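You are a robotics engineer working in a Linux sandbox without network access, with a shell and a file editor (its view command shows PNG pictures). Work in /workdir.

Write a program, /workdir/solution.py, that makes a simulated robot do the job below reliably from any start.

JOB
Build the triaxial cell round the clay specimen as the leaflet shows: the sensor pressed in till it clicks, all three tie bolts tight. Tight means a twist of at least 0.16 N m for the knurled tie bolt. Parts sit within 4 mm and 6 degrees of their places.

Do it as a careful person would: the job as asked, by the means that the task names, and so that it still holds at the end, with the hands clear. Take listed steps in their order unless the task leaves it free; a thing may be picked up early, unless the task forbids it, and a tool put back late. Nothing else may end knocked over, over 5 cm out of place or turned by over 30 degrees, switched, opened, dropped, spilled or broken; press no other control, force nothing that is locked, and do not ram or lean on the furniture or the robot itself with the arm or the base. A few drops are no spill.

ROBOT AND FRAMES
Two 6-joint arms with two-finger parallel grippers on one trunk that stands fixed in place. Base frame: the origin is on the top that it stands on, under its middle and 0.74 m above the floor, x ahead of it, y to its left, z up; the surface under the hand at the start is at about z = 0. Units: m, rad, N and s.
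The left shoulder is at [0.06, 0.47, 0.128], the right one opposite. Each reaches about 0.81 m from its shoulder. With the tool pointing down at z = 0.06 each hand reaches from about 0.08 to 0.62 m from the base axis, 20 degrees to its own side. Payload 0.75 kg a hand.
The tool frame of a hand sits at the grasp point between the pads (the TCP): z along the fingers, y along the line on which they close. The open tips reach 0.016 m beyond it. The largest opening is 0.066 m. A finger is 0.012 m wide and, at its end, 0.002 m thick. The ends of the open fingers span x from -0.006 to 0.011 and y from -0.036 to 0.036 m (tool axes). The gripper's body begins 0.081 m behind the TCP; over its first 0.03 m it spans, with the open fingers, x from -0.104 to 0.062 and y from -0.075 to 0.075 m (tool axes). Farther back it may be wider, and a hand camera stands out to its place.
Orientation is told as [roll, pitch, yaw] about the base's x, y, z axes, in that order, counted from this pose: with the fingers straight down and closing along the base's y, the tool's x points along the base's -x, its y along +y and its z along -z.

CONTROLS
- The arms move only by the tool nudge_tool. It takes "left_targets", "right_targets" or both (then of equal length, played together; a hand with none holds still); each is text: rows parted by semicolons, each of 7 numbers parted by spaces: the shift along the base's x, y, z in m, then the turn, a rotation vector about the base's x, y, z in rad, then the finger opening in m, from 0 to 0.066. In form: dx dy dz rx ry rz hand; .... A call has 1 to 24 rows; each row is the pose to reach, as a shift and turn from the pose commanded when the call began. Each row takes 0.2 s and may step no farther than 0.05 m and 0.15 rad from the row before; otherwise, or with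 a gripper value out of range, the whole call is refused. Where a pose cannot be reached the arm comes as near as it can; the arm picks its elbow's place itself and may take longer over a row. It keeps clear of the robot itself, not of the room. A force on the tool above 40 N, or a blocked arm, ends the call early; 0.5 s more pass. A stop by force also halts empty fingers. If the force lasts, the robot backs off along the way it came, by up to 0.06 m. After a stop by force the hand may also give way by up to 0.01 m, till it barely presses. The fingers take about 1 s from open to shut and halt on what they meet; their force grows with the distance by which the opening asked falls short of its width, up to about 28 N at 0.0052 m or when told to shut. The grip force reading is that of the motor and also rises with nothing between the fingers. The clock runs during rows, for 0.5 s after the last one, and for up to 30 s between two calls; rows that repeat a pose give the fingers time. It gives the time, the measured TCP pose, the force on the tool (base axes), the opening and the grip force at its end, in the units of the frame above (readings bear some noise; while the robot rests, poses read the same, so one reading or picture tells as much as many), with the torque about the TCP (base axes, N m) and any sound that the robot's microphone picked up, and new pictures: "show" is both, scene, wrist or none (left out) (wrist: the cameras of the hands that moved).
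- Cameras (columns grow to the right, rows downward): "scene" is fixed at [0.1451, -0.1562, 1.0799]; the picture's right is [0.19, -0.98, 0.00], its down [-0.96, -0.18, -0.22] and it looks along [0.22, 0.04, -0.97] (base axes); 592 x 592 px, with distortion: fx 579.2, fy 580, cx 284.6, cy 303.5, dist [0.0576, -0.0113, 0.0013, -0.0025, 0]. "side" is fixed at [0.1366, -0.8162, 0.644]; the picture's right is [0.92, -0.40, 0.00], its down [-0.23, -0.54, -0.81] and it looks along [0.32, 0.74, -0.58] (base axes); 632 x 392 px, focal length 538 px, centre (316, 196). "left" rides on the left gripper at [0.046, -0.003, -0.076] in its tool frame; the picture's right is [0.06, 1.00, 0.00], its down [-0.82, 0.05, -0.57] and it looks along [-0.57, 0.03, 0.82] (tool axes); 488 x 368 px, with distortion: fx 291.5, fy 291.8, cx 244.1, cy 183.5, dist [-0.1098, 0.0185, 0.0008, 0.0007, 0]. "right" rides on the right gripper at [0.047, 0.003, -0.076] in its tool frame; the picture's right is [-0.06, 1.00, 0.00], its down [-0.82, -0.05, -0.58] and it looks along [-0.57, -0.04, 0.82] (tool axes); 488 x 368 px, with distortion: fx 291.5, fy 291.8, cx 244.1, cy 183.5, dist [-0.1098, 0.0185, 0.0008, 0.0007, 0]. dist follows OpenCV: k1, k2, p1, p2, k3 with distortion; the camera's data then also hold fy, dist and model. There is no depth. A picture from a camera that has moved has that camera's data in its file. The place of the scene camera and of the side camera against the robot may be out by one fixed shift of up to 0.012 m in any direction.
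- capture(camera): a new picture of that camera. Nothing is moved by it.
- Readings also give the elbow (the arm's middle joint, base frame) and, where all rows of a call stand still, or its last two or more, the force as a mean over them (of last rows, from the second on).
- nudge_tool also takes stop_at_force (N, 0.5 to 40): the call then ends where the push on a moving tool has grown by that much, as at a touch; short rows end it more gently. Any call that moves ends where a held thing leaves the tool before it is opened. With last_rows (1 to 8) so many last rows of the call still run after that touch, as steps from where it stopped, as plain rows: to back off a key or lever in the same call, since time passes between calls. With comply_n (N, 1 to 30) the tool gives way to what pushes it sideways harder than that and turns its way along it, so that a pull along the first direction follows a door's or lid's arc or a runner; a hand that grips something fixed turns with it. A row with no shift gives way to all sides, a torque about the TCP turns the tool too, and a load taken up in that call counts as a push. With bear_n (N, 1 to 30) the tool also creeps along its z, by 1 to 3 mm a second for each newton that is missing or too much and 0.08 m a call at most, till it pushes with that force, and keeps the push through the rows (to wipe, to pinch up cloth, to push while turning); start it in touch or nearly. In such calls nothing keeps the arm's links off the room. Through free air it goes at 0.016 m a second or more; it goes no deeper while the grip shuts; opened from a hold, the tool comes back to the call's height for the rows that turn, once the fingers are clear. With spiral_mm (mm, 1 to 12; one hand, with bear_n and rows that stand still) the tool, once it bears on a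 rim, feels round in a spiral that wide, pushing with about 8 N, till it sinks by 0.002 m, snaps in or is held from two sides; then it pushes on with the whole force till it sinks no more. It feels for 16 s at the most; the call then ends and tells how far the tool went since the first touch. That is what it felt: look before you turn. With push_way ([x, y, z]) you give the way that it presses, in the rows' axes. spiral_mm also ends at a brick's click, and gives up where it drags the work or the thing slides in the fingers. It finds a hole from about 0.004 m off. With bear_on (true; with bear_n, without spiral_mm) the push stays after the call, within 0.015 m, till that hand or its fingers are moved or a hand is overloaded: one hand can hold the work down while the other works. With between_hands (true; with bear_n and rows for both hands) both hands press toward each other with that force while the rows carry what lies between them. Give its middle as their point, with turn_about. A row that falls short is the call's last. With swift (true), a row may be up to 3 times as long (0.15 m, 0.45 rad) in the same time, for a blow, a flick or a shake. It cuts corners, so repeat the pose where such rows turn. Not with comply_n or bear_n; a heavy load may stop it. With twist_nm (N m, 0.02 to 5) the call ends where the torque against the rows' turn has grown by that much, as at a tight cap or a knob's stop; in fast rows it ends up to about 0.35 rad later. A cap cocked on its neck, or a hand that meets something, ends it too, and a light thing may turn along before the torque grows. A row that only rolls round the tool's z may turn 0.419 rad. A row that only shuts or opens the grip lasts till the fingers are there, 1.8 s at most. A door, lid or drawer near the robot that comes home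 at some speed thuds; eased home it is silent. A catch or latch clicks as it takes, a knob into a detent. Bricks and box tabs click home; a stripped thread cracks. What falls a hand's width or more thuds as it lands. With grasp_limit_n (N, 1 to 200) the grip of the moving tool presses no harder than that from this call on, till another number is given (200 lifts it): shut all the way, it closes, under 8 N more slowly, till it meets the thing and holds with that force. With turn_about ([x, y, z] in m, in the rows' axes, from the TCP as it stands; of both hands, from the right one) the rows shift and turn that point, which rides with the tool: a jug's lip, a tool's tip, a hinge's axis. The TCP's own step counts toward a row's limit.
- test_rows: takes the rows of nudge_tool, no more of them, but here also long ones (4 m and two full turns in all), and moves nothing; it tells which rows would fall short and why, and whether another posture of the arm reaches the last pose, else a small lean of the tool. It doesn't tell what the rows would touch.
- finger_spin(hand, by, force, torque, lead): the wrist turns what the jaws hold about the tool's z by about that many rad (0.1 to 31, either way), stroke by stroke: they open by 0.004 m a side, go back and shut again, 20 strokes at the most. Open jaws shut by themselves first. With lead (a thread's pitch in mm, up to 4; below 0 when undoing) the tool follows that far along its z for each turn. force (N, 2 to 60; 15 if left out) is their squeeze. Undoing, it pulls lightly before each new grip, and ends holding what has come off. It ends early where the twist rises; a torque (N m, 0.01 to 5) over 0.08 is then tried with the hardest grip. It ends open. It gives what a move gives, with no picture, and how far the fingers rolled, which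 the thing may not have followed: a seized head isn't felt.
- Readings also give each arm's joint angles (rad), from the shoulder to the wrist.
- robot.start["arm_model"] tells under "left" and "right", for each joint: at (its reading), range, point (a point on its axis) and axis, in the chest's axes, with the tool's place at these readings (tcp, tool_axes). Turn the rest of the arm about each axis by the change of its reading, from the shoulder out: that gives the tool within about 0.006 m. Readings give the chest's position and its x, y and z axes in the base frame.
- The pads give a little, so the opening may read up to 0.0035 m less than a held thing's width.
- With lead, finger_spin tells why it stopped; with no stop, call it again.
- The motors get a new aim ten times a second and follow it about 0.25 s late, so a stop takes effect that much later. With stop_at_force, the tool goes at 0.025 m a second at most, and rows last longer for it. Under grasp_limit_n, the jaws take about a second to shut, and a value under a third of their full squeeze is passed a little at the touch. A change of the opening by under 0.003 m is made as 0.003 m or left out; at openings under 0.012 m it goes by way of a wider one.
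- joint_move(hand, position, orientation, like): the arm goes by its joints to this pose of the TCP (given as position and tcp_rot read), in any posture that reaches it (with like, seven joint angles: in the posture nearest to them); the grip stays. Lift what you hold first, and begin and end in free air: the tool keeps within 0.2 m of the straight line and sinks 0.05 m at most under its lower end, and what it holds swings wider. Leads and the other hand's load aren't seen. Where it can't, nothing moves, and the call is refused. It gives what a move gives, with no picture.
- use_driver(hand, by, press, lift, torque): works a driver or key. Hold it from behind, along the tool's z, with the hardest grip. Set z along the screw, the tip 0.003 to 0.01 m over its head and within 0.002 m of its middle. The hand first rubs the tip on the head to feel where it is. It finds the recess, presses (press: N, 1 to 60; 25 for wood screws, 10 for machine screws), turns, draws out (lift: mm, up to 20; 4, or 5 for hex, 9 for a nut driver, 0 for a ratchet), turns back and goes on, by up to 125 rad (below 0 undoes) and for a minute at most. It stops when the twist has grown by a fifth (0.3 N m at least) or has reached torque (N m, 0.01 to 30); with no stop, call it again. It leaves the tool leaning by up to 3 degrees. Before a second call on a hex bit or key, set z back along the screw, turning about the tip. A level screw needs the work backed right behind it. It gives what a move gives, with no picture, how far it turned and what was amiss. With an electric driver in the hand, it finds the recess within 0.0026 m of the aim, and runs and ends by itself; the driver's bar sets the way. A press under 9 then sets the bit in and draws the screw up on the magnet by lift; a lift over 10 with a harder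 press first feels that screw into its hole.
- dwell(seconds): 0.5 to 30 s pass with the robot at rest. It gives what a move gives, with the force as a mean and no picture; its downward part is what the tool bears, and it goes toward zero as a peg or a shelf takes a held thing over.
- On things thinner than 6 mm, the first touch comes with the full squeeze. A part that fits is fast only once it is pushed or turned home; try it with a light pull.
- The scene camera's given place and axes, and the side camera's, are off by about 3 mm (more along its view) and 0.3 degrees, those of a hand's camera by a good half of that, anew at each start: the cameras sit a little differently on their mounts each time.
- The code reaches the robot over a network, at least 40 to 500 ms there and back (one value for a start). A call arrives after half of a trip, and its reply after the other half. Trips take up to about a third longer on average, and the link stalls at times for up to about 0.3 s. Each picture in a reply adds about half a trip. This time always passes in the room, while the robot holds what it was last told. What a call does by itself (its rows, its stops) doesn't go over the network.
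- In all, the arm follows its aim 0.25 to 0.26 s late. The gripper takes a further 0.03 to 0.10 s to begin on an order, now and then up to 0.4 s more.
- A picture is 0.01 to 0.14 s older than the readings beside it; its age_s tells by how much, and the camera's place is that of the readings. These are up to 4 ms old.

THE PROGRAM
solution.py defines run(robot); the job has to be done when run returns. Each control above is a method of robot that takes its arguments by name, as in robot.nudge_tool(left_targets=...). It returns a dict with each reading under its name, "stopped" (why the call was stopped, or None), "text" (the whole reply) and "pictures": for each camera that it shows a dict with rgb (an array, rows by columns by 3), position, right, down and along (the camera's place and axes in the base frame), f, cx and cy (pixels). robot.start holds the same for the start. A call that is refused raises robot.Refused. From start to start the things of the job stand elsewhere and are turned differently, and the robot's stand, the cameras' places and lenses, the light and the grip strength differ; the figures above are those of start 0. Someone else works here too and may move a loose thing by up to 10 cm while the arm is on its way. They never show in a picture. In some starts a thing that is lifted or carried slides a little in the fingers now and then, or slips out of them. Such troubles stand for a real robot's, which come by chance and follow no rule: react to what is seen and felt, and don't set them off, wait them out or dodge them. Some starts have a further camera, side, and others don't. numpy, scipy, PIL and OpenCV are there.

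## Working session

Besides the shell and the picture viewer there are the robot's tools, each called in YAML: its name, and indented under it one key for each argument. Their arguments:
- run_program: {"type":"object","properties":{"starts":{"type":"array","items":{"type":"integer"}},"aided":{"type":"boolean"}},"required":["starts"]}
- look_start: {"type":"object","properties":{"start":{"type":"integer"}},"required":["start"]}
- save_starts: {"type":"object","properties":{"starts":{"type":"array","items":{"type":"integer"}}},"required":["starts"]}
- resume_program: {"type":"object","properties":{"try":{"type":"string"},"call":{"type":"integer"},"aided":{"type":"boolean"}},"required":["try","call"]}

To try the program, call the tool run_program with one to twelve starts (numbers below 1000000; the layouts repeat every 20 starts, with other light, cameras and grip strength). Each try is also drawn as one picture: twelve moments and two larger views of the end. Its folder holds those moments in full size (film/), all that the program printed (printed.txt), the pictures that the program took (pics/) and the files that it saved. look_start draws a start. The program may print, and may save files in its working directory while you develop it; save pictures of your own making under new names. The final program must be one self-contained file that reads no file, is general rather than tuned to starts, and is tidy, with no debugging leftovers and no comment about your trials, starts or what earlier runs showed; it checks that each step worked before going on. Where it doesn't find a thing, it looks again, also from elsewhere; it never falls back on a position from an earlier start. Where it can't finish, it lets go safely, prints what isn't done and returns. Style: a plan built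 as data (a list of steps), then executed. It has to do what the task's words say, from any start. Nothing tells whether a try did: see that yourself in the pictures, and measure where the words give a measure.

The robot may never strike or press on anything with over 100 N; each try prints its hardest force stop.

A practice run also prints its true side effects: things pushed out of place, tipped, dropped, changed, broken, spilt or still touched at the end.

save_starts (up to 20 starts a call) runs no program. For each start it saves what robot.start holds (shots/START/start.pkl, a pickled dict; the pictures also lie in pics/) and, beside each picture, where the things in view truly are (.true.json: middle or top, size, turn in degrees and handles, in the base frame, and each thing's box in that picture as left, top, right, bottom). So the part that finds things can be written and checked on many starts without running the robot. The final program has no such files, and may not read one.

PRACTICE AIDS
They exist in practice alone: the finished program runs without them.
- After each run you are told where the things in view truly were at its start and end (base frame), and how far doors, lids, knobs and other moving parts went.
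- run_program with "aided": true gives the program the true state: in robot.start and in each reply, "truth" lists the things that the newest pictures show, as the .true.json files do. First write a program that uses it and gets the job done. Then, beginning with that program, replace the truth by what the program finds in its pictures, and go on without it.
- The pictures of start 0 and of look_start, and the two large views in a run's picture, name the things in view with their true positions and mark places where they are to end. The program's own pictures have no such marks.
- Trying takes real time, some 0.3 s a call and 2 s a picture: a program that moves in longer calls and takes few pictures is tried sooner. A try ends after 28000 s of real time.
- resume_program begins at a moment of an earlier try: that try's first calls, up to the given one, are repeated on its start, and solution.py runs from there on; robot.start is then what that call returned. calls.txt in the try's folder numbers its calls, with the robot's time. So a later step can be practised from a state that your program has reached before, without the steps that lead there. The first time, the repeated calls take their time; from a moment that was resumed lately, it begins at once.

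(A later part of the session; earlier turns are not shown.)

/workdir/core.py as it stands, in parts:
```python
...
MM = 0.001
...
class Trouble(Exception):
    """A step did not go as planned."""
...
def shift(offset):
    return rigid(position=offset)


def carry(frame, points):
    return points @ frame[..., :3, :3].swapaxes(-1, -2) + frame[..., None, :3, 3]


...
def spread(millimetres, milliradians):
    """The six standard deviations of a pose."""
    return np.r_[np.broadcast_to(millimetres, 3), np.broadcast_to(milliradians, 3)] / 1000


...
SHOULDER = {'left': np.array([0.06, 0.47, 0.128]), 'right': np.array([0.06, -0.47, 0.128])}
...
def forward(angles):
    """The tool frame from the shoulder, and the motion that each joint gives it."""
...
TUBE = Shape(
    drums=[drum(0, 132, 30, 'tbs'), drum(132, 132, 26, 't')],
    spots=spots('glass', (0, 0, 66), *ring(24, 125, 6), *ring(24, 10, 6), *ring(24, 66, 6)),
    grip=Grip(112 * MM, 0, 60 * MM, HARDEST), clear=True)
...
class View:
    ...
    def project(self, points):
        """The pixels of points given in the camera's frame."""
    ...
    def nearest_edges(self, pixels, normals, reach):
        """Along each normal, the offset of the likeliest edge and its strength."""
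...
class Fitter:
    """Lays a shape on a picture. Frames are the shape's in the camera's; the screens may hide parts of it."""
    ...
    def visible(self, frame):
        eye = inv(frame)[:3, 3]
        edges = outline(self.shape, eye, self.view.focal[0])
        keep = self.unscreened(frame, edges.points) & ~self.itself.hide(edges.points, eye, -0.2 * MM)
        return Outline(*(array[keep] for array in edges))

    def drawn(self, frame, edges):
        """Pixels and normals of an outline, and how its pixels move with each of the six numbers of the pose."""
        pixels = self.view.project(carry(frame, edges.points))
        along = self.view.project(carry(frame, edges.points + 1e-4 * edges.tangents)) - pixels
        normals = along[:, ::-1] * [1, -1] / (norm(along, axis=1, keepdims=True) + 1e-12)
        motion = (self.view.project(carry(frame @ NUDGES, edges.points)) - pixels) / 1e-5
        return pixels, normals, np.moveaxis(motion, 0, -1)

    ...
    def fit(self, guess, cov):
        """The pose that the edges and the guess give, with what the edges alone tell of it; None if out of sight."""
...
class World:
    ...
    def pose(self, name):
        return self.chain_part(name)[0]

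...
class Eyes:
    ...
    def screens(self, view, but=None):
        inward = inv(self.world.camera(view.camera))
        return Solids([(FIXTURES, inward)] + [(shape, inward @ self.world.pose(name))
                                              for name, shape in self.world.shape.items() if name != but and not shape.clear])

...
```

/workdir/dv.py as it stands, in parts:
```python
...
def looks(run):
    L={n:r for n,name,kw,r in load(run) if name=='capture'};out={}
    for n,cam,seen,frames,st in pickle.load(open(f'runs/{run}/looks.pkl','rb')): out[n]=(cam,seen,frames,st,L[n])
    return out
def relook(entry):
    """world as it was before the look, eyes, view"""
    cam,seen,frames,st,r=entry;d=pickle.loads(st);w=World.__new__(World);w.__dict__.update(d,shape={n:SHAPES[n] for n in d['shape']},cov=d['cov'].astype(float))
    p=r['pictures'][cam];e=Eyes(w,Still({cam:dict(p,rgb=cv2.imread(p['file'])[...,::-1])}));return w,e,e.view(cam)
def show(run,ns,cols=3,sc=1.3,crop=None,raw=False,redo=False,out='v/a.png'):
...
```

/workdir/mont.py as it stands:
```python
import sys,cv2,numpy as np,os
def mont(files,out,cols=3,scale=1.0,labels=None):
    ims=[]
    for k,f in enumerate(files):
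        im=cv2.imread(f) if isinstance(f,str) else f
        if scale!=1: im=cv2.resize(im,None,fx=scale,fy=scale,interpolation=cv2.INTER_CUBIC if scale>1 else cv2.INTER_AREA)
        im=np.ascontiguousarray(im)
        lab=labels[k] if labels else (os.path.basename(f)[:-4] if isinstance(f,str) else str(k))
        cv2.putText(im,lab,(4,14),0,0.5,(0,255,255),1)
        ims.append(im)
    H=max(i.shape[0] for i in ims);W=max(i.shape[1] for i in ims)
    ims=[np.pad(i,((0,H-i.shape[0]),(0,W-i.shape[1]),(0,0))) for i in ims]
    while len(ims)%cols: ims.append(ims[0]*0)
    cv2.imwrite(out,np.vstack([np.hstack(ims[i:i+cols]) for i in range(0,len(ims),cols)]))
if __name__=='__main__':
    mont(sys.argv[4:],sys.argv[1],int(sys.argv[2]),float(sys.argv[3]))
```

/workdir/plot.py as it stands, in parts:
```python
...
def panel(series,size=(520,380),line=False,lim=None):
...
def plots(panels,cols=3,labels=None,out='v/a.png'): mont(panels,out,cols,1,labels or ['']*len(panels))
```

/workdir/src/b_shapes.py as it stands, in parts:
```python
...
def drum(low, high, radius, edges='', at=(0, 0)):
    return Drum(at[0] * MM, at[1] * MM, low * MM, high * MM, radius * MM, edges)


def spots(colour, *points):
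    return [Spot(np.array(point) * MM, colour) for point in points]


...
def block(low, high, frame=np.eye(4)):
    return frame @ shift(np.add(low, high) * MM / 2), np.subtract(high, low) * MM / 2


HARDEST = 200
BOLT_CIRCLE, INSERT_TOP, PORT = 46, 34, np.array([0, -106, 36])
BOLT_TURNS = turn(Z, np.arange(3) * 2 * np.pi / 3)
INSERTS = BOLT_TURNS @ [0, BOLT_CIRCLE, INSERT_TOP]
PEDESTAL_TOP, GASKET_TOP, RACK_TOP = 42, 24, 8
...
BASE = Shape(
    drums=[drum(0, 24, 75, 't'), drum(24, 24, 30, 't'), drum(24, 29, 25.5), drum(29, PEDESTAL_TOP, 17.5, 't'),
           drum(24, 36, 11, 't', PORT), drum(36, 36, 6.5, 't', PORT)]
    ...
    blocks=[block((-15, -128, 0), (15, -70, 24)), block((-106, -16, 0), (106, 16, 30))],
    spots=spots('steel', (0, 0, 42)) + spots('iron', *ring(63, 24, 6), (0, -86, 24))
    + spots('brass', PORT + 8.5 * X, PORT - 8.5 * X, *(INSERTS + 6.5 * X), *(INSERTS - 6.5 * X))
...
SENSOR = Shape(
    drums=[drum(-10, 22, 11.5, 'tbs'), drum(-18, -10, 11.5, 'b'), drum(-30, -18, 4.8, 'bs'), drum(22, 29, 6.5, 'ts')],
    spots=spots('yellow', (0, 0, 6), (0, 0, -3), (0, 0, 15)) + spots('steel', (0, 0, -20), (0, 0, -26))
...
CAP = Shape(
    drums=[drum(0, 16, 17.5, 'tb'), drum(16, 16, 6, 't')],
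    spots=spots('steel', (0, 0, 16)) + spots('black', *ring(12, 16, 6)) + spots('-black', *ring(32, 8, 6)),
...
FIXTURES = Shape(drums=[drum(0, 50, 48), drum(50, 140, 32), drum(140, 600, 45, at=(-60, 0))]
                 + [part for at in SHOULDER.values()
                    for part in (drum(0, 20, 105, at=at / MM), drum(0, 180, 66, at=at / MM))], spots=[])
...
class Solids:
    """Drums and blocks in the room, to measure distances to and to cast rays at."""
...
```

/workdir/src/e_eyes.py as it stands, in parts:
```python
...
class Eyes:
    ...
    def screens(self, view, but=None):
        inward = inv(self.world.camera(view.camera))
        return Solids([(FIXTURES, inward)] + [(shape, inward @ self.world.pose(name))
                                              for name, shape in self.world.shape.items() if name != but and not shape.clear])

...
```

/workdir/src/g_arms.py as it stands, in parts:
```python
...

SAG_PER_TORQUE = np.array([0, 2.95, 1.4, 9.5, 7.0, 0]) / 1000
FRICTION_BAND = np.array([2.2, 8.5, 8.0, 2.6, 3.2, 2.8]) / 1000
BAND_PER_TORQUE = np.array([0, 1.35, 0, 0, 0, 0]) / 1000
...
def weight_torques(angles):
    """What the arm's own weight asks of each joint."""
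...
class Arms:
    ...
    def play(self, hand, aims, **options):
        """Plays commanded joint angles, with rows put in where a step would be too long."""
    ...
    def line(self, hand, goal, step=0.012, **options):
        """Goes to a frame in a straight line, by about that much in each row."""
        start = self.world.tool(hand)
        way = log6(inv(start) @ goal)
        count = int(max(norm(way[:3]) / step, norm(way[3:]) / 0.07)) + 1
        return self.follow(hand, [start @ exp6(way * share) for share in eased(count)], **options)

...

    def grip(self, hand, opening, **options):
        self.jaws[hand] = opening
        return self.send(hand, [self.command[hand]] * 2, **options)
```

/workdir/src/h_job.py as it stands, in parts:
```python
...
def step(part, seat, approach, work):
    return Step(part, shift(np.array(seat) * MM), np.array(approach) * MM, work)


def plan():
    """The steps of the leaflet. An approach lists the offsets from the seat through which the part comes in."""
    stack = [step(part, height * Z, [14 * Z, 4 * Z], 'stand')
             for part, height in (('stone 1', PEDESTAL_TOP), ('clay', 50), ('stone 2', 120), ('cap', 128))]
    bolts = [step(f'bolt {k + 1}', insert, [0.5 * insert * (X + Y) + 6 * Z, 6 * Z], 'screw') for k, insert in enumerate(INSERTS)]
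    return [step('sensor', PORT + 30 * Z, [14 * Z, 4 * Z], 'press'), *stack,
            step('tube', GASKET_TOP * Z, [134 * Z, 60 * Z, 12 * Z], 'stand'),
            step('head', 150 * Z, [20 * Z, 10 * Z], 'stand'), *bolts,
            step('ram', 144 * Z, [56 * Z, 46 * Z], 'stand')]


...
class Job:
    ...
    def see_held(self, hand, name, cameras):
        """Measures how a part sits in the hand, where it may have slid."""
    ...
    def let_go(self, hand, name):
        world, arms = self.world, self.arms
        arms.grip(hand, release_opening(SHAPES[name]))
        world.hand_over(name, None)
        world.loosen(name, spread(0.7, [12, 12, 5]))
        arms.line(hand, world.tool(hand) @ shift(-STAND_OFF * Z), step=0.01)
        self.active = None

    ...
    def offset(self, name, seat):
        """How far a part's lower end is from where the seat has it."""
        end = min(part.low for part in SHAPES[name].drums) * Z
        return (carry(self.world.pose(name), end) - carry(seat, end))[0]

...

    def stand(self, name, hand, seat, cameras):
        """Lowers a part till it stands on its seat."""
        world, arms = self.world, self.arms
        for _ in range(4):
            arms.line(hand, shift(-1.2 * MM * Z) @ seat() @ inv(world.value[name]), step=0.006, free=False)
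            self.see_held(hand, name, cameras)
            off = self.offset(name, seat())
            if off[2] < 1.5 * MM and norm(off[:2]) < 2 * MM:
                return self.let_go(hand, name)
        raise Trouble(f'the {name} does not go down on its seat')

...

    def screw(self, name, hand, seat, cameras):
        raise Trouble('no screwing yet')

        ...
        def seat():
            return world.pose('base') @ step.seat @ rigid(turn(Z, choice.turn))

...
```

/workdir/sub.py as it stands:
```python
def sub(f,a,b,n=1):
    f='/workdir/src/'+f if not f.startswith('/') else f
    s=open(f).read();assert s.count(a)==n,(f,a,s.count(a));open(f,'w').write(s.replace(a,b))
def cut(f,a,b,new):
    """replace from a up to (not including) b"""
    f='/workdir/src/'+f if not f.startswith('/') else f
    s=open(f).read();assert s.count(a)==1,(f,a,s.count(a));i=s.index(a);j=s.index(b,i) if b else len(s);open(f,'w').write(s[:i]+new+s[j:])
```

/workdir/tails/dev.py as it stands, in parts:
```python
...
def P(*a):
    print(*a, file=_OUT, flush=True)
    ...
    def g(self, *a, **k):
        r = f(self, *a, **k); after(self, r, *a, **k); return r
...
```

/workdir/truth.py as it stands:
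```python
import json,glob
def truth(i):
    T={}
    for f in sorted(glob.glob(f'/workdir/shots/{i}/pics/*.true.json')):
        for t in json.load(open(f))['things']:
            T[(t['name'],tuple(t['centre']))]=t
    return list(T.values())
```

View /workdir/v/a.png

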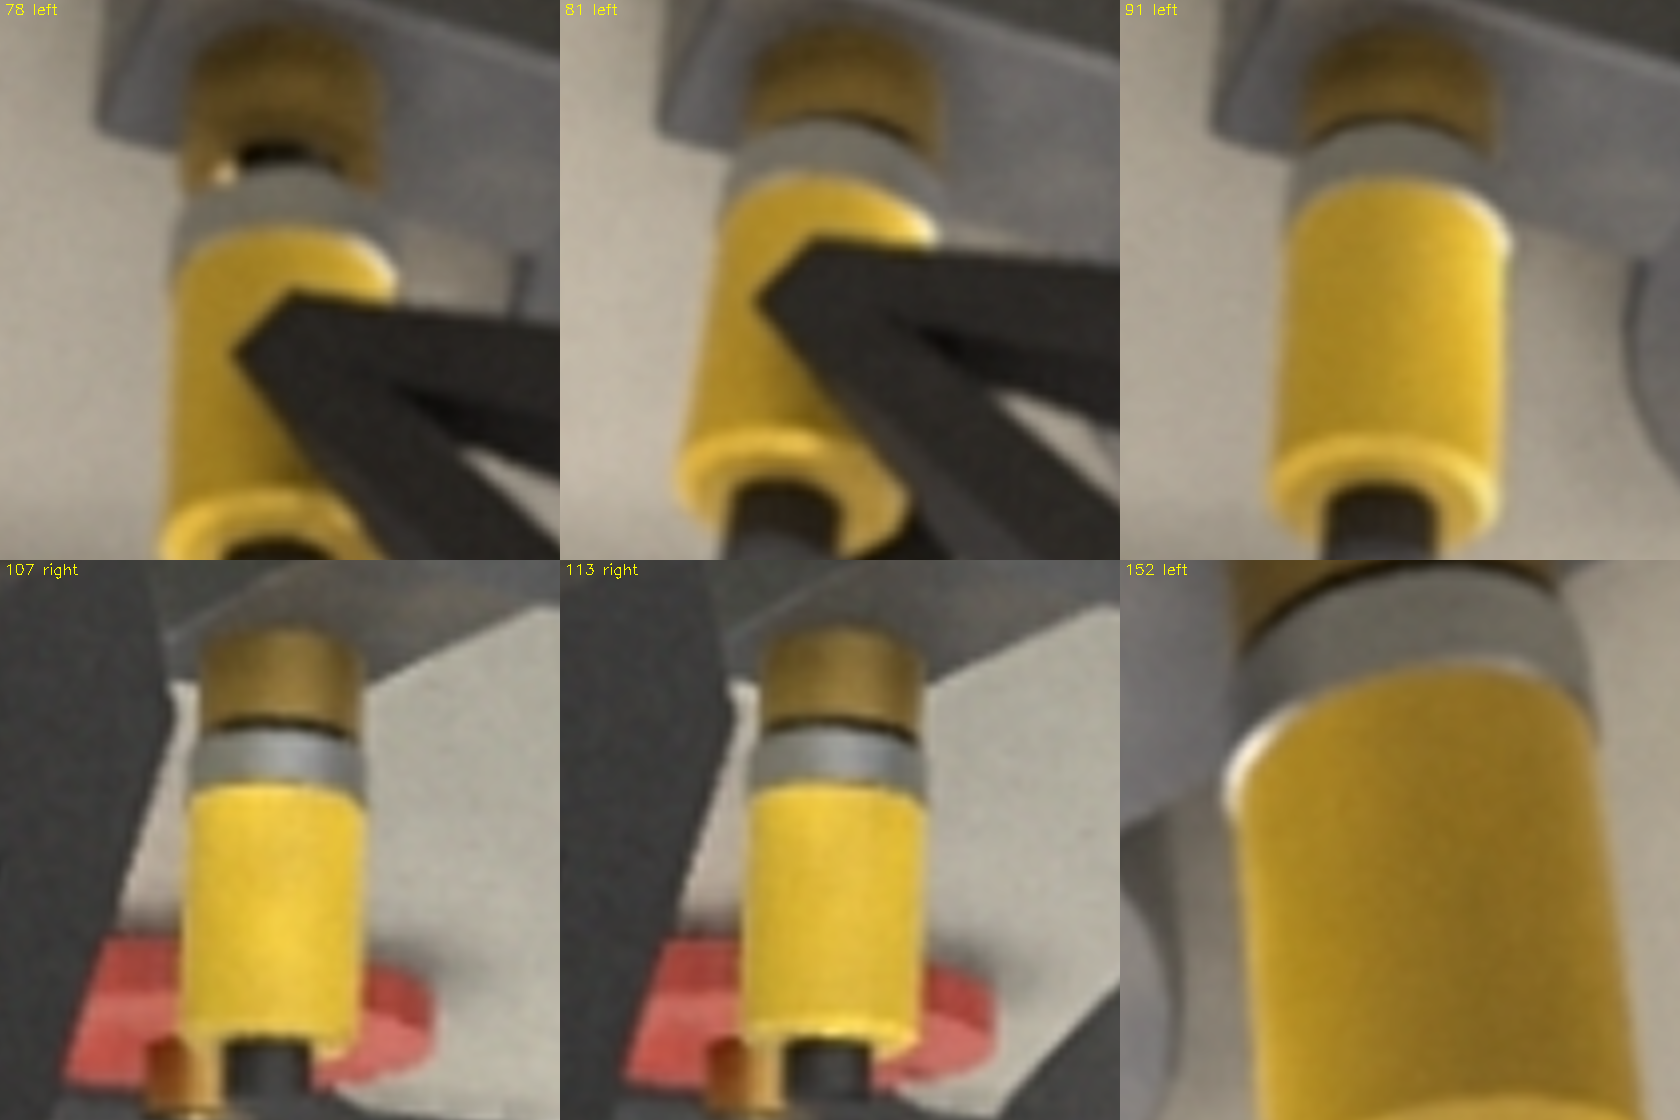

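```bash
cd /workdir && python3 - <<'E'
from sub import *
sub('b_shapes.py','np.array([0, -106, 36])','np.array([0, -110, 36])')
cut('b_shapes.py',"    drums=[drum(0, 24, 75, 't')","    spots=spots('steel', (0, 0, 42))","""    drums=[drum(0, 22.6, 75, 't'), drum(22.6, 24, 73.5), drum(24, 24, 30.4, 't'), drum(24, 28.8, 25.5, 't'),
           drum(29, PEDESTAL_TOP, 17.2, 't'), drum(24, 36, 10.9, 't', PORT), drum(36, 36, 6.7, 't', PORT)]
    + [part for at in INSERTS for part in (drum(24, 34, 9, 't', at), drum(34, 34, 5.2, 't', at))],
    lines=lines((-16, -80, 22.8), (-16, -128.5, 22.8), (16, -128.5, 22.8), (16, -80, 22.8)),
    blocks=[block((-16, -129, 0), (16, -70, 24)), block((-106, -16, 0), (106, 16, 30))],
""")
sub('b_shapes.py',"drums=[drum(-10, 22, 11.5, 'tbs'), drum(-18, -10, 11.5, 'b'), drum(-30, -18, 4.8, 'bs'), drum(22, 29, 6.5, 'ts')]",
 "drums=[drum(-10, 22, 11.5, 'tbs'), drum(-17, -10, 12, 'bs'), drum(-29, -17, 4.8, 'bs'), drum(22, 29.3, 5.9, 'ts')]")
sub('b_shapes.py',"drum(16, 16, 6, 't')","drum(16, 16, 6.3, 't')")
sub('e_eyes.py',"""        return Solids([(FIXTURES, inward)] + [(shape, inward @ self.world.pose(name))
                                              for name, shape in self.world.shape.items() if name != but and not shape.clear])""",
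"""        return Solids([(FIXTURES, inward)] + [(shape, inward @ self.world.pose(name))
                                              for name, shape in self.world.shape.items() if name != but])""")
sub('g_arms.py',"SAG_PER_TORQUE =","COMPLIANCE = np.array([6.4, 6.4, 2.9, 20, 15, 66]) / 1000\nSAG_PER_TORQUE =")
sub('g_arms.py',"    def grip(self",'''    def push(self, hand, force, point):
        """Leans the joints so that the tool bears with a force on a point that it touches, and eases off again."""
        angles = self.world.angles[hand]
        weights = weight_torques(angles)
        rest = angles - SAG_PER_TORQUE * weights + self.trim[hand]
        give = COMPLIANCE * (forward(angles)[1].T @ np.r_[force, np.cross(point - SHOULDER[hand], force)])
        give += np.clip(give / 0.01, -1, 1) * (FRICTION_BAND + BAND_PER_TORQUE * np.abs(weights))
        return self.play(hand, [rest + share * give for share in (0.2, 0.4, 0.6, 0.8, 1, 1, 1, 1, 0.6, 0.3, 0.1)])

    def grip(self''')
cut('h_job.py',"    def stand(self","    def screw(self",'''    def lower(self, name, hand, seat, cameras, slack=1.2 * MM):
        """Lowers a part till it stands on its seat."""
        world, beyond = self.world, 1.5 * MM
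        for _ in range(4):
            self.arms.line(hand, shift(-beyond * Z) @ seat() @ inv(world.value[name]), step=0.005, free=False)
            self.see_held(hand, name, cameras)
            off = self.offset(name, seat())
            if off[2] < slack + 0.3 * beyond and norm(off[:2]) < 2 * MM:
                return
            beyond = min(beyond + max(off[2], 0), 5 * MM)
        raise Trouble(f'the {name} does not go down on its seat')

    def stand(self, name, hand, seat, cameras):
        self.lower(name, hand, seat, cameras)
        self.let_go(hand, name)

    def press(self, name, hand, seat, cameras):
        world, arms = self.world, self.arms
        self.lower(name, hand, seat, cameras, 4 * MM)
        for force in (5, 10, 15, 20, 24):
            arms.push(hand, -force * Z, world.pose(name)[:3, 3])
            print(force, arms.reply['text'].split('right joints allow')[1][40:])
            self.see_held(hand, name, cameras)
            self.offset(name, seat())
            if 'click' in arms.reply['text']:
                break
        self.let_go(hand, name)

''')
sub('h_job.py',"step('sensor', PORT + 30 * Z, [14 * Z, 4 * Z], 'press')","step('sensor', PORT + 18 * Z, [26 * Z, 16 * Z], 'press')")
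E
./mk "dict(last=7,state='012_start18/state_48.pkl')"
```

```text
(no output)
```

resume_program:
  try: "runs/012_start18"
  call: 48

```text
start 18: the program ran to its end; ended at 576 s after 250 calls; force stops 0; side effects: none; picture: runs/016_start18/film.png
truly, at the start (base frame, m): triaxial cell base middle [0.203, -0.048, 0.021], turned 176.0 degrees; porous stone middle [0.449, -0.1, 0.004], turned 11.0 degrees; clay specimen middle [0.389, -0.117, 0.035], turned 97.0 degrees; porous stone middle [0.223, 0.188, 0.004], turned 107.0 degrees; loading cap middle [0.431, 0.35, 0.008], turned -102.0 degrees; clear tube middle [0.301, 0.165, 0.066], turned 19.0 degrees; head plate middle [0.092, 0.287, 0.018], turned -157.0 degrees; loading ram middle [0.249, -0.316, 0.038], turned -90.0 degrees; pressure sensor middle [0.459, -0.499, 0.012], turned 102.0 degrees; knurled tie bolt middle [0.485, -0.262, 0.095], turned -104.0 degrees; knurled tie bolt middle [0.466, -0.34, 0.095], turned -104.0 degrees; knurled tie bolt middle [0.447, -0.418, 0.095], turned -104.0 degrees; bolt rack middle [0.426, -0.33, 0.024], turned -104.0 degrees; leaflet middle [0.66, -0.128, 0.133], turned -95.0 degrees
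truly, at the end (base frame, m): triaxial cell base middle [0.203, -0.048, 0.021], turned 176.0 degrees; porous stone middle [0.201, -0.075, 0.124], turned 37.0 degrees; clay specimen middle [0.202, -0.073, 0.085], turned 113.0 degrees; porous stone middle [0.201, -0.075, 0.046], turned -76.0 degrees; loading cap middle [0.201, -0.075, 0.136], turned -145.0 degrees; clear tube middle [0.301, 0.165, 0.066], turned 19.0 degrees; head plate middle [0.092, 0.287, 0.018], turned -157.0 degrees; loading ram middle [0.249, -0.316, 0.038], turned -90.0 degrees; pressure sensor middle [0.208, 0.035, 0.054], turned -177.0 degrees; knurled tie bolt middle [0.485, -0.262, 0.095], turned -104.0 degrees; knurled tie bolt middle [0.466, -0.34, 0.095], turned -104.0 degrees; knurled tie bolt middle [0.447, -0.418, 0.095], turned -104.0 degrees; bolt rack middle [0.426, -0.33, 0.024], turned -104.0 degrees; leaflet middle [0.66, -0.128, 0.133], turned -95.0 degrees
step 0 sensor call 49
5 1.047]
chest position: [-0.0001, -0.0002, 0.1279]
chest axes: [[1.0, 0.0, 0.0], [0.0, 1.0, 0.0], [0.0, 0.0, 1.0]]
10 1.047]
chest position: [-0.0001, -0.0002, 0.1279]
chest axes: [[1.0, 0.0, 0.0], [0.0, 1.0, 0.0], [0.0, 0.0, 1.0]]
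15 1.222]
chest position: [-0.0001, -0.0002, 0.1279]
chest axes: [[1.0, 0.0, 0.0], [0.0, 1.0, 0.0], [0.0, 0.0, 1.0]]
heard: snap
20 1.047]
chest position: [-0.0001, -0.0002, 0.1279]
chest axes: [[1.0, 0.0, 0.0], [0.0, 1.0, 0.0], [0.0, 0.0, 1.0]]
24 1.047]
chest position: [-0.0001, -0.0002, 0.1279]
chest axes: [[1.0, 0.0, 0.0], [0.0, 1.0, 0.0], [0.0, 0.0, 1.0]]
step 1 stone 1 call 100
step 2 clay call 134
step 3 stone 2 call 176
step 4 cap call 205
cap: the cap is not where it was
step 5 tube call 243
tube: the tube is not where it was
tube: the tube is not where it was
tube: the tube is not where it was
tube: the tube is not where it was
Traceback (most recent call last):
  File "solution.py", line 1611, in run
    job.carry_out(st)
    ~~~~~~~~~~~~~^^^^
  File "solution.py", line 1504, in carry_out
    raise Trouble(f'the {step.part} could not be put in its place')
<run_path>.Trouble: the tube could not be put in its place
```

```bash
cd /workdir; grep -v "look" runs/016_start18/dev.txt | head -150 | cut -c1-90 | awk '{printf "%s |", $0} /STEP|TAKE/{print ""}' | tr -s ' '; echo; grep -A40 "STEP 5" runs/016_start18/dev.txt | cut -c1-100;  grep -A12 "STEP 4" runs/016_start18/dev.txt | cut -c1-100
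```

```text
STEP 0 sensor call 49 cpu 0 |
TAKE sensor right cost 2.7 [ 16.6 -37.5] |
 52 move r 28 rows t=154 miss [0.3 0.2 1.3] | 54 move r 4 rows t=157 miss [ 0. 0.8 -1.5] | 56 move r 1 rows t=159 miss [-0.3 0.2 0.2] | 57 move r 4 rows t=161 miss [-1. -0.1 -0.8] | 59 grip r 0 -> 21.6 33.0 | 60 move r 5 rows t=166 miss [-0.7 0.1 -0.6] | in hand vs plan [ 1.3 0.3 0.4 6.3 -8.2 -0.7] | 64 move l 16 rows t=176 miss [ 0.8 -1.3 0.5] | 66 move r 36 rows t=190 miss [ 1. 0. -2.1] | 69 move r 2 rows t=193 miss [-0.1 -0.7 0.7] | 72 move r 2 rows t=196 miss [ 0.4 -0.2 -0.6] | offset sensor [ 1.1 0.1 -0.4] lean 0.3 | 75 move r 1 rows t=199 miss [-0.4 -0.3 0. ] | offset sensor [-0.5 -0.4 -0.2] lean 0.2 | 78 move r 4 rows t=203 miss [-0.6 0.3 3. ] | offset sensor [-0.5 0.5 1.6] lean 0.4 | offset sensor [-0.3 0.3 1.6] lean 0.5 | offset sensor [-0.1 -0.1 1.1] lean 0.6 | offset sensor [ 0. -0.2 -0.1] lean 0.3 | offset sensor [-0.2 -0.2 -0.3] lean 0.3 | offset sensor [-0.1 -0.1 -0.3] lean 0.5 | 96 grip r 37 -> 37.5 0.1 | 97 move r 8 rows t=229 miss [0.1 0.1 0.7] | offset sensor [-0. -0.3 -0.5] lean 0.4 |STEP 1 stone 1 call 100 cpu 7 |
TAKE stone 1 left cost 1.6 [-91.7 -22.5] |
 101 move l 17 rows t=237 miss [-0.2 2.6 -1.2] | 103 move l 6 rows t=241 miss [-0.3 1.2 -0.6] | 105 move l 1 rows t=243 miss [-0.2 -1.1 0.8] | 106 move l 2 rows t=245 miss [ 0.1 1.1 -0.5] | 108 move l 1 rows t=247 miss [ 0.6 -1.3 0.6] | 109 move l 1 rows t=249 miss [ 0.3 0.9 -0.2] | 110 grip l 0 -> 33.300000000000004 32.7 | 111 move l 5 rows t=253 miss [-0. -1. 0.9] | in hand vs plan [-0.7 -1. -0.2 -4.2 3.8 -5.3] | 113 move r 8 rows t=257 miss [ 0.3 0. -0.1] | 115 move l 22 rows t=267 miss [1. 0.5 0.5] | 118 move l 2 rows t=270 miss [-0.6 0.7 -0.2] | 121 move l 2 rows t=273 miss [0.3 0.7 0.1] | offset stone 1 [0.6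 0.9 0.1] lean 0.4 | 124 move l 1 rows t=276 miss [-0.3 -0.2 -0.3] | offset stone 1 [-0.1 -0.2 -0.7] lean 0.2 | 127 move l 1 rows t=278 miss [-0.3 -1. 1.4] | offset stone 1 [-0. -0.8 0.2] lean 0.2 | 130 grip l 49 -> 49.2 0.0 | 131 move l 8 rows t=284 miss [-1. -0.4 1.2] | offset stone 1 [ 0.1 -0.9 -0.4] lean 0.6 |STEP 2 clay call 134 cpu 10 |
TAKE clay right cost 0.0 [3.2 0. ] |
 136 move l 31 rows t=296 miss [0.3 0.2 0.9] | 137 move r 13 rows t=301 miss [ 1.1 -0. 1.3] | 139 move r 4 rows t=304 miss [-0.7 0.4 1.3] | 141 move r 1 rows t=306 miss [-1.6 -0.1 -0.3] | 142 move r 1 rows t=308 miss [-0.4 0.7 1. ] | 143 move r 4 rows t=311 miss [ 0.8 -0.2 0.1] | 145 grip r 0 -> 34.8 4.1 | 146 move r 5 rows t=317 miss [ 0.1 -0.7 -2.2] | in hand vs plan [-0.2 0.3 -1.6 -6.5 10.7 -3.4] | 149 move l 32 rows t=327 miss [ 0.1 -0.4 -0.1] | 150 move r 8 rows t=330 miss [ 0.1 -1.9 -2.8] | 153 move r 2 rows t=333 miss [ 0.3 -0.6 -0.3] | 156 move r 2 rows t=336 miss [ 0.1 -0.3 0.6] | offset clay [ 0.2 -1. 0.6] lean 0.3 | 159 move r 1 rows t=339 miss [0.6 0.7 1.4] | 160 move r 1 rows t=341 miss [0.6 0.6 0.8] | offset clay [1. 1.2 0.7] lean 0.4 | 163 move r 1 rows t=343 miss [0.6 0.9 1. ] | 164 move r 1 rows t=345 miss [ 0.2 -0.3 1. ] | offset clay [ 0.2 -1. 0.9] lean 0.3 | 167 move r 1 rows t=348 miss [1. 0.7 1. ] | 168 move r 1 rows t=349 miss [ 0.4 -0.8 -0. ] | 169 move r 2 rows t=352 miss [0.8 0.7 1.5] | offset clay [0.8 0.7 0.1] lean 0.1 | 172 grip r 49 -> 48.9 0.0 | 173 move r 8 rows t=357 miss [0.2 0.7 0.4] | offset clay [0.8 0.9 0.3] lean 0.2 |STEP 3 stone 2 call 176 cpu 14 |
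TAKE stone 2 right cost 1.0 [-3.5 7.5] |
 177 move r 10 rows t=364 miss [ 0.9 -1.2 3.2] | 179 move r 6 rows t=368 miss [ 1.1 -0.6 -1.1] | 181 move r 1 rows t=370 miss [-0.1 0.1 -0.9] | 182 move r 2 rows t=372 miss [-0.4 -0.5 -0.4] | 184 grip r 0 -> 33.300000000000004 32.8 | 185 move r 5 rows t=377 miss [-0. -0.2 -0.4] | in hand vs plan [ 0.2 0.3 0.3 -17.6 14.1 -2.5] | 187 move l 4 rows t=380 miss [-0.9 -0.8 1.3] | 188 move r 12 rows t=384 miss [ 0.7 -0.5 -3.1] | 191 move r 2 rows t=387 miss [0.7 0.1 1.8] | 192 move r 1 rows t=389 miss [ 0.1 -0.9 -0.1] | 195 move r 2 rows t=392 miss [-0.4 -0. 0.8] | offset stone 2 [ 0.1 -0.1 1.1] lean 0.1 | 198 move r 2 rows t=395 miss [0.1 0.5 2.5] | offset stone 2 [0.3 0.4 0.8] lean 0.5 | 201 grip r 49 -> 49.2 0.1 | 202 move r 8 rows t=401 miss [ 0.8 -0.1 0.7] | offset stone 2 [0.2 0.4 0.5] lean 0.5 |STEP 4 cap call 205 cpu 16 |
TAKE cap left cost 1.2 [26.2 15. ] |
 207 move l 20 rows t=412 miss [-0.1 0.4 -0.8] | 209 move l 6 rows t=415 miss [0.5 0.2 0.7] | 211 grip l 57 -> 57.0 0.1 | 212 move l 3 rows t=419 miss [ 1.1 -0.2 0.1] | 214 move l 10 rows t=423 miss [0. 0. 1.7] |TAKE cap left cost 1.2 [-35.1 15. ] |
 216 move l 11 rows t=429 miss [-1.1 0.4 -1.6] | 218 move l 5 rows t=432 miss [-1. -0.2 -0.4] | 220 move l 3 rows t=435 miss [-0. 0.4 0.9] | 222 grip l 0 -> 33.300000000000004 33.0 | 223 move l 5 rows t=440 miss [ 2.2 -0.4 0.1] | in hand vs plan [ 0. 0.4 -1. 26.2 15.4 0.5] | 225 move r 12 rows t=445 miss [-0.6 -0.3 -0.7] | 227 move l 23 rows t=453 miss [ 0.7 -1.6 -5.3] | 230 move l 2 rows t=456 miss [ 0.7 -0.7 0.2] | 233 move l 2 rows t=459 miss [-0.1 -0.4 0.8] | offset cap [ 0.1 -0.6 0.7] lean 0.2 | 236 move l 2 rows t=462 miss [ 0.3 -0. 1.9] | offset cap [ 0.5 -0.4 -0.2] lean 0.1 | 239 grip l 49 -> 49.5 0.1 | 240 move l 8 rows t=468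 miss [-0.5 -1.1 3.8] | offset cap [ 0.4 -0.4 -0.5] lean 0.8 |STEP 5 tube call 243 cpu 21 |
TAKE tube left cost 0.7 [-0.4 22.6] |
 244 move l 17 rows t=476 miss [-0.4 0.6 -1. ] | 246 move l 4 rows t=479 miss [-0.5 1.3 -0.5] | 248 move l 1 rows t=482 miss [0.9 0.4 0.4] | 249 move l 4 rows t=484 miss [-1.1 1.1 -0.8] | 251 grip l 66 -> 66.0 0.0 | 252 move l 3 rows t=488 miss [-0.2 -0.2 0.1] | 254 move l 10 rows t=492 miss [ 0.6 -0.2 1.4] | 256 move l 5 rows t=497 miss [ 0.5 -0.8 0.6] |TAKE tube left cost 0.7 [-0.4 22.5] |
 258 move l 12 rows t=503 miss [-0.7 1.5 -2.4] | 260 move l 4 rows t=506 miss [-0.7 1.1 -0.8] | 262 move l 1 rows t=508 miss [ 0.1 -0.2 0.1] | 263 move l 4 rows t=511 miss [-1.1 1.6 0. ] | 265 grip l 66 -> 66.0 0.1 | 266 move l 3 rows t=515 miss [ 0.3 -0. 0.2] | 268 move l 10 rows t=519 miss [-0.3 0.9 0.4] | 270 move l 5 rows t=524 miss [ 0.8 -0.5 0.3] |TAKE tube left cost 0.7 [-0.4 22.5] |
 272 move l 11 rows t=530 miss [-0.5 0.8 -0.6] | 274 move l 4 rows t=533 miss [-0.7 -1. -1.9] | 276 move l 1 rows t=535 miss [ 0.6 -0.6 0.8] | 277 move l 4 rows t=537 miss [-0.5 0.2 -0.4] | 279 grip l 66 -> 66.0 0.0 | 280 move l 3 rows t=541 miss [ 0.5 -1.5 0.4] | 282 move l 10 rows t=546 miss [-0.7 0.8 1.3] | 284 move l 5 rows t=551 miss [ 0.5 -0.5 0.1] |
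STEP 5 tube call 243 cpu 21
TAKE tube left cost 0.7 [-0.4 22.6]
  244 move l 17 rows t=476 miss [-0.4  0.6 -1. ] 
  245 look left ok: be sr te  
  246 move l 4 rows t=479 miss [-0.5  1.3 -0.5] 
  247 look left ok: be sr te  
  248 move l 1 rows t=482 miss [0.9 0.4 0.4] 
  249 move l 4 rows t=484 miss [-1.1  1.1 -0.8] 
  250 look left ok: be sr b1  BAD tube
  251 grip l 66 -> 66.0 0.0 
  252 move l 3 rows t=488 miss [-0.2 -0.2  0.1] 
  253 look scene ok: be hd cp rm b1  BAD sensor
  254 move l 10 rows t=492 miss [ 0.6 -0.2  1.4] 
  255 look left ok:  
  256 move l 5 rows t=497 miss [ 0.5 -0.8  0.6] 
  257 look left ok: be cy sr te  
TAKE tube left cost 0.7 [-0.4 22.5]
  258 move l 12 rows t=503 miss [-0.7  1.5 -2.4] 
  259 look left ok: be sr te  
  260 move l 4 rows t=506 miss [-0.7  1.1 -0.8] 
  261 look left ok: be sr te  
  262 move l 1 rows t=508 miss [ 0.1 -0.2  0.1] 
  263 move l 4 rows t=511 miss [-1.1  1.6  0. ] 
  264 look left ok: be sr b1  BAD tube
  265 grip l 66 -> 66.0 0.1 
  266 move l 3 rows t=515 miss [ 0.3 -0.   0.2] 
  267 look scene ok: be hd cp rm b1  BAD sensor
  268 move l 10 rows t=519 miss [-0.3  0.9  0.4] 
  269 look left ok:  
  270 move l 5 rows t=524 miss [ 0.8 -0.5  0.3] 
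  271 look left ok: be cy sr te  
TAKE tube left cost 0.7 [-0.4 22.5]
  272 move l 11 rows t=530 miss [-0.5  0.8 -0.6] 
  273 look left ok: be sr te  
  274 move l 4 rows t=533 miss [-0.7 -1.  -1.9] 
  275 look left ok: be sr te  
  276 move l 1 rows t=535 miss [ 0.6 -0.6  0.8] 
  277 move l 4 rows t=537 miss [-0.5  0.2 -0.4] 
  278 look left ok: be sr b1  BAD tube
  279 grip l 66 -> 66.0 0.0 
  280 move l 3 rows t=541 miss [ 0.5 -1.5  0.4] 
STEP 4 cap call 205 cpu 16
TAKE cap left cost 1.2 [26.2 15. ]
  207 move l 20 rows t=412 miss [-0.1  0.4 -0.8] 
  208 look left ok: cp  
  209 move l 6 rows t=415 miss [0.5 0.2 0.7] 
  210 look left ok:  BAD cap
  211 grip l 57 -> 57.0 0.1 
  212 move l 3 rows t=419 miss [ 1.1 -0.2  0.1] 
  213 look scene ok: be hd te b1 b2 b3  BAD sensor
  214 move l 10 rows t=423 miss [0.  0.  1.7] 
  215 look left ok: cp  
TAKE cap left cost 1.2 [-35.1  15. ]
  216 move l 11 rows t=429 miss [-1.1  0.4 -1.6] 
```

```bash
cd /workdir && python3 - <<'E'
from dv import *
show('016_start18',[245,247,250,253],cols=2,sc=1.7)
E
```

```text
(no output)
```

View /workdir/v/a.png

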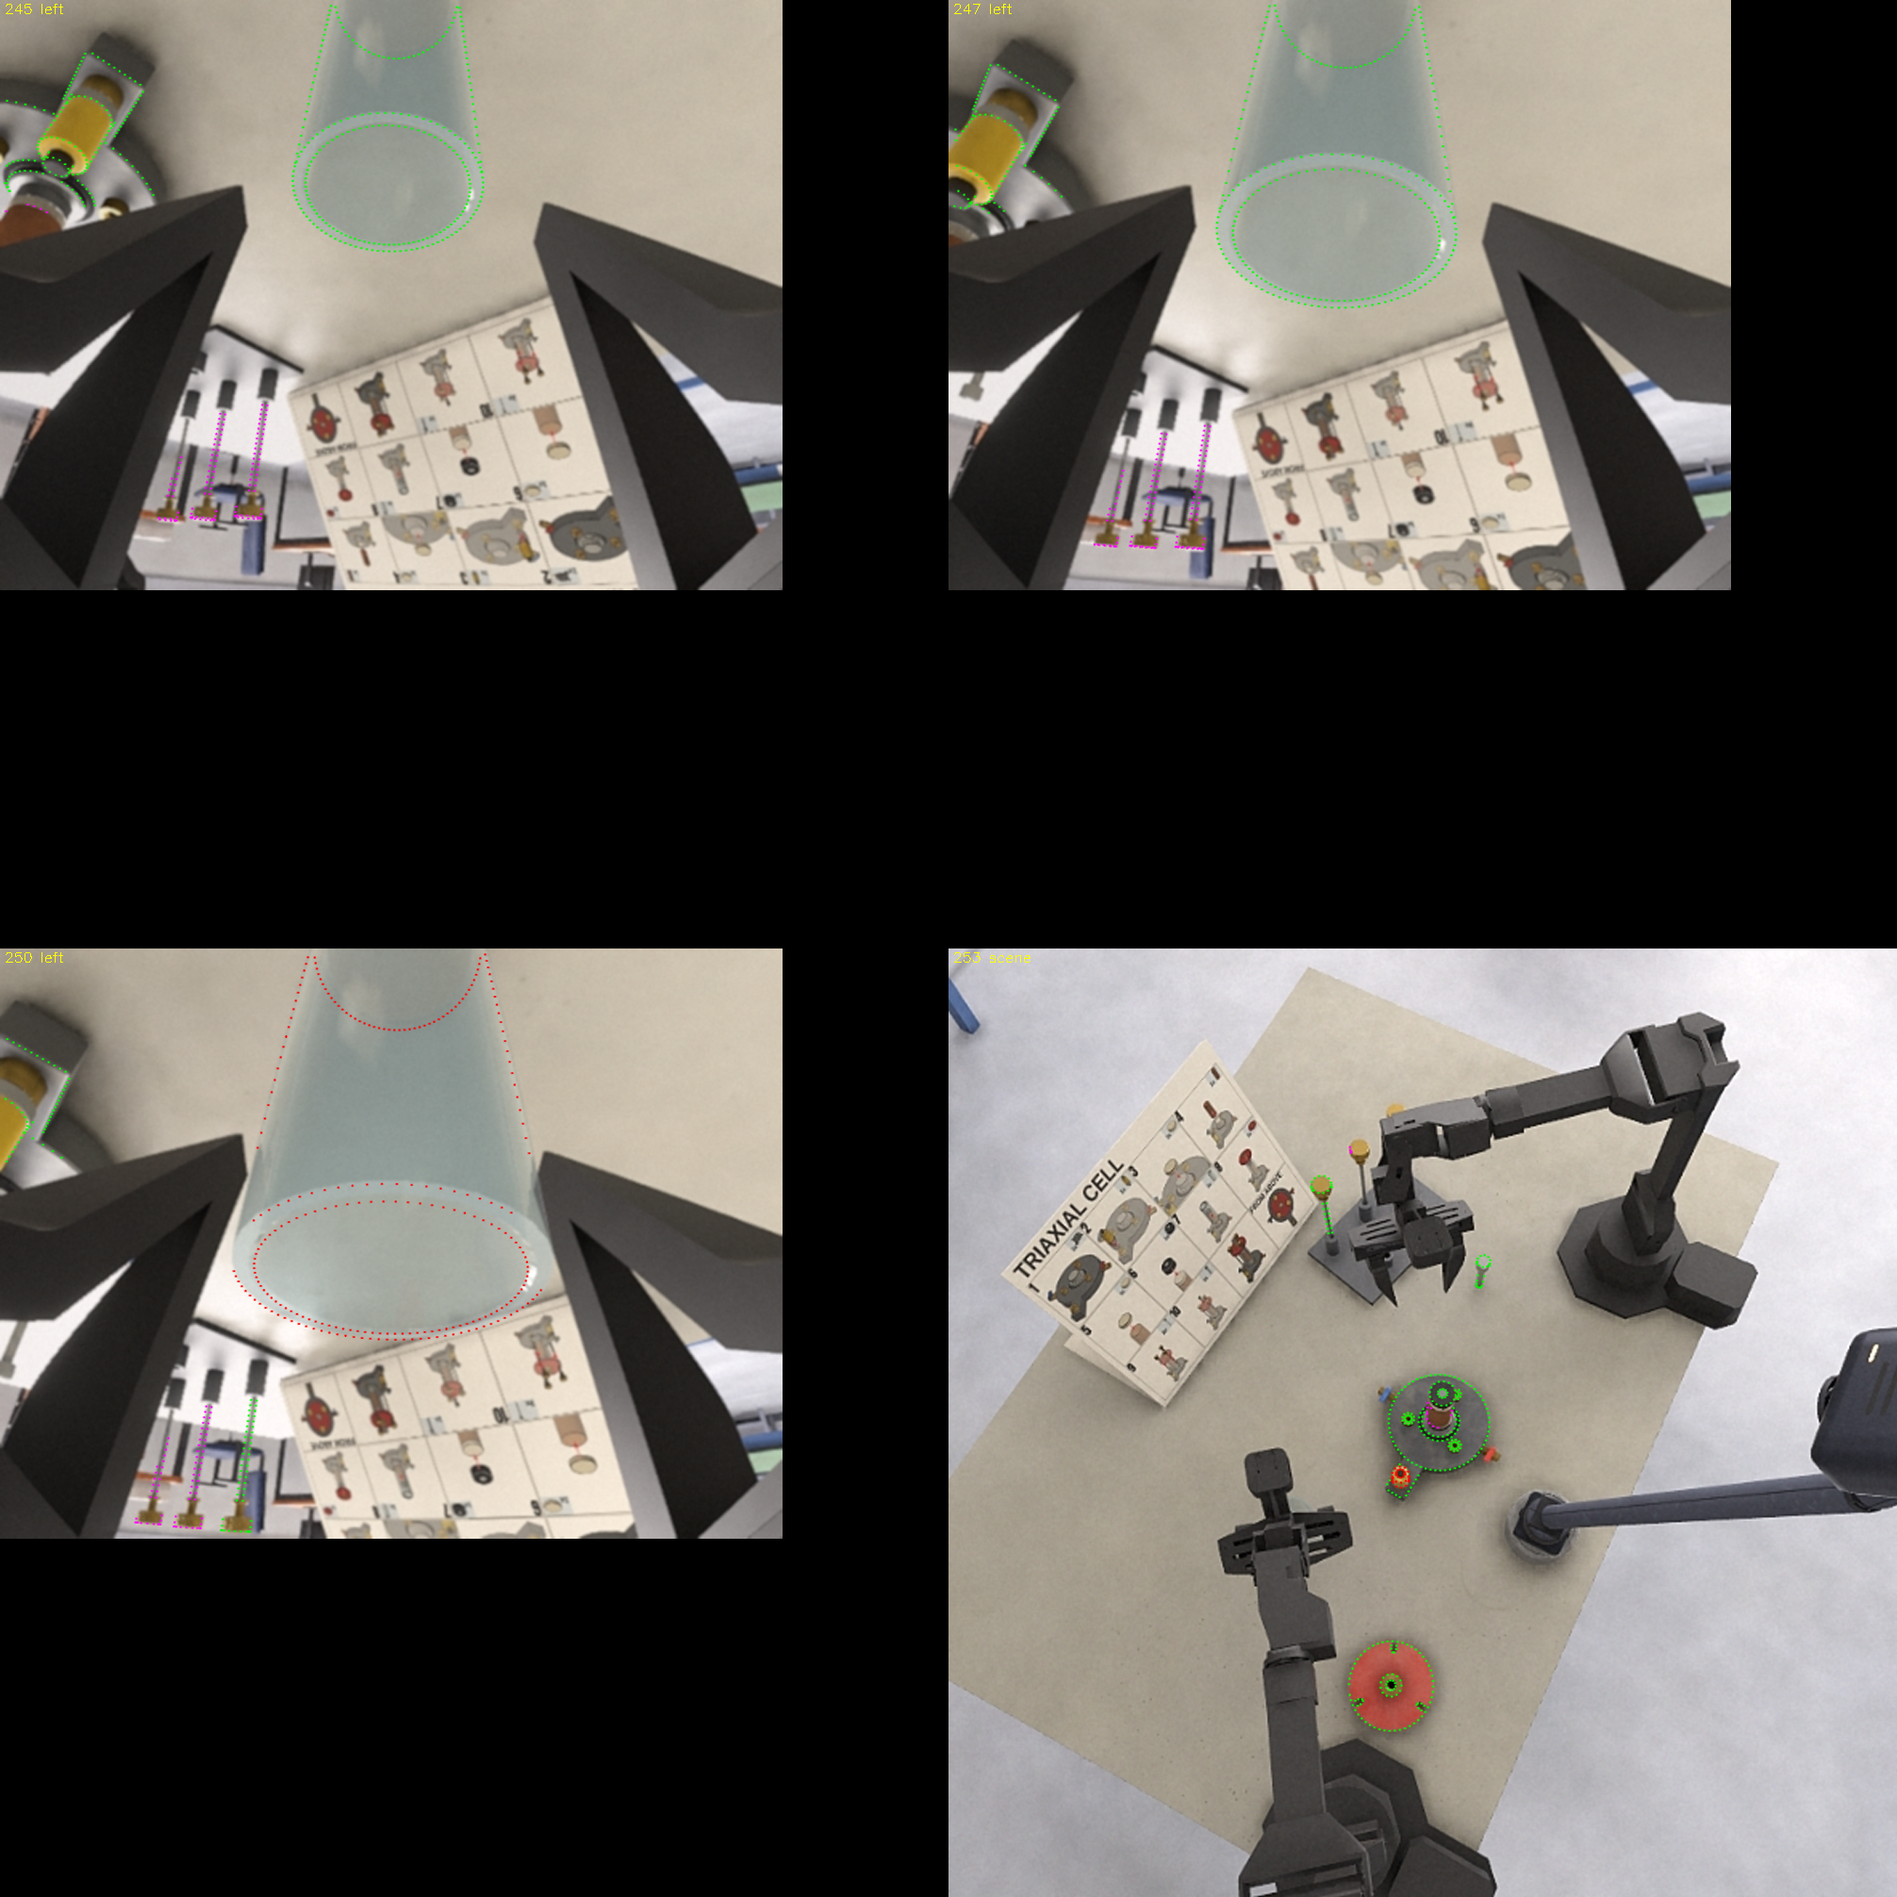

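```bash
cd /workdir && cat > t_e.py <<'E'
from dv import *
from plot import *
K=looks('016_start18');ps=[];lb=[]
for n in (247,250):
    w,e,v=relook(K[n]);fr=K[n][2]['tube'];F=Fitter(v,TUBE,e.screens(v,'tube'));o=F.visible(fr);px,nm,_=F.drawn(fr,o)
    f=F.fit(fr,np.diag(spread(1,8)**2));print(n,f.support,f.colour,f.count)
    out=v.project(carry(fr,o.points+1e-3*o.outward))-px;nm=nm*np.sign((nm*out).sum(1))[:,None]
    r=norm(o.points[:,:2],axis=1);z=o.points[:,2];near=(o.outward@inv(fr)[:3,3])>0;side=abs(o.tangents[:,2])>.5
    for nme,m in (('side',side),('top out near',(z>.131)&(r>.029)&near),('top out far',(z>.131)&(r>.029)&~near),('top in near',(r<.027)&near),('top in far',(r<.027)&~near),('bottom',z<1e-4)):
        st=np.arange(-14,14.1,.5);g=px[m][:,None]+st[:,None]*nm[m][:,None];P=cv2.remap(v.contrast,g.astype(np.float32),None,cv2.INTER_LINEAR).mean(0);P-=P[-1]
        off,s=v.nearest_edges(px[m],nm[m],2);ps.append(panel([(st,P[:,k]) for k in range(3)],(300,230),line=True));lb.append(f'{n} {nme} s={np.median(s):.1f}')
plots(ps,6,lb)
E
python3 t_e.py
```

```text
247 0.5498154981549815 0.8294119069388796 271
250 0.46122448979591835 0.8098900938760722 245
```

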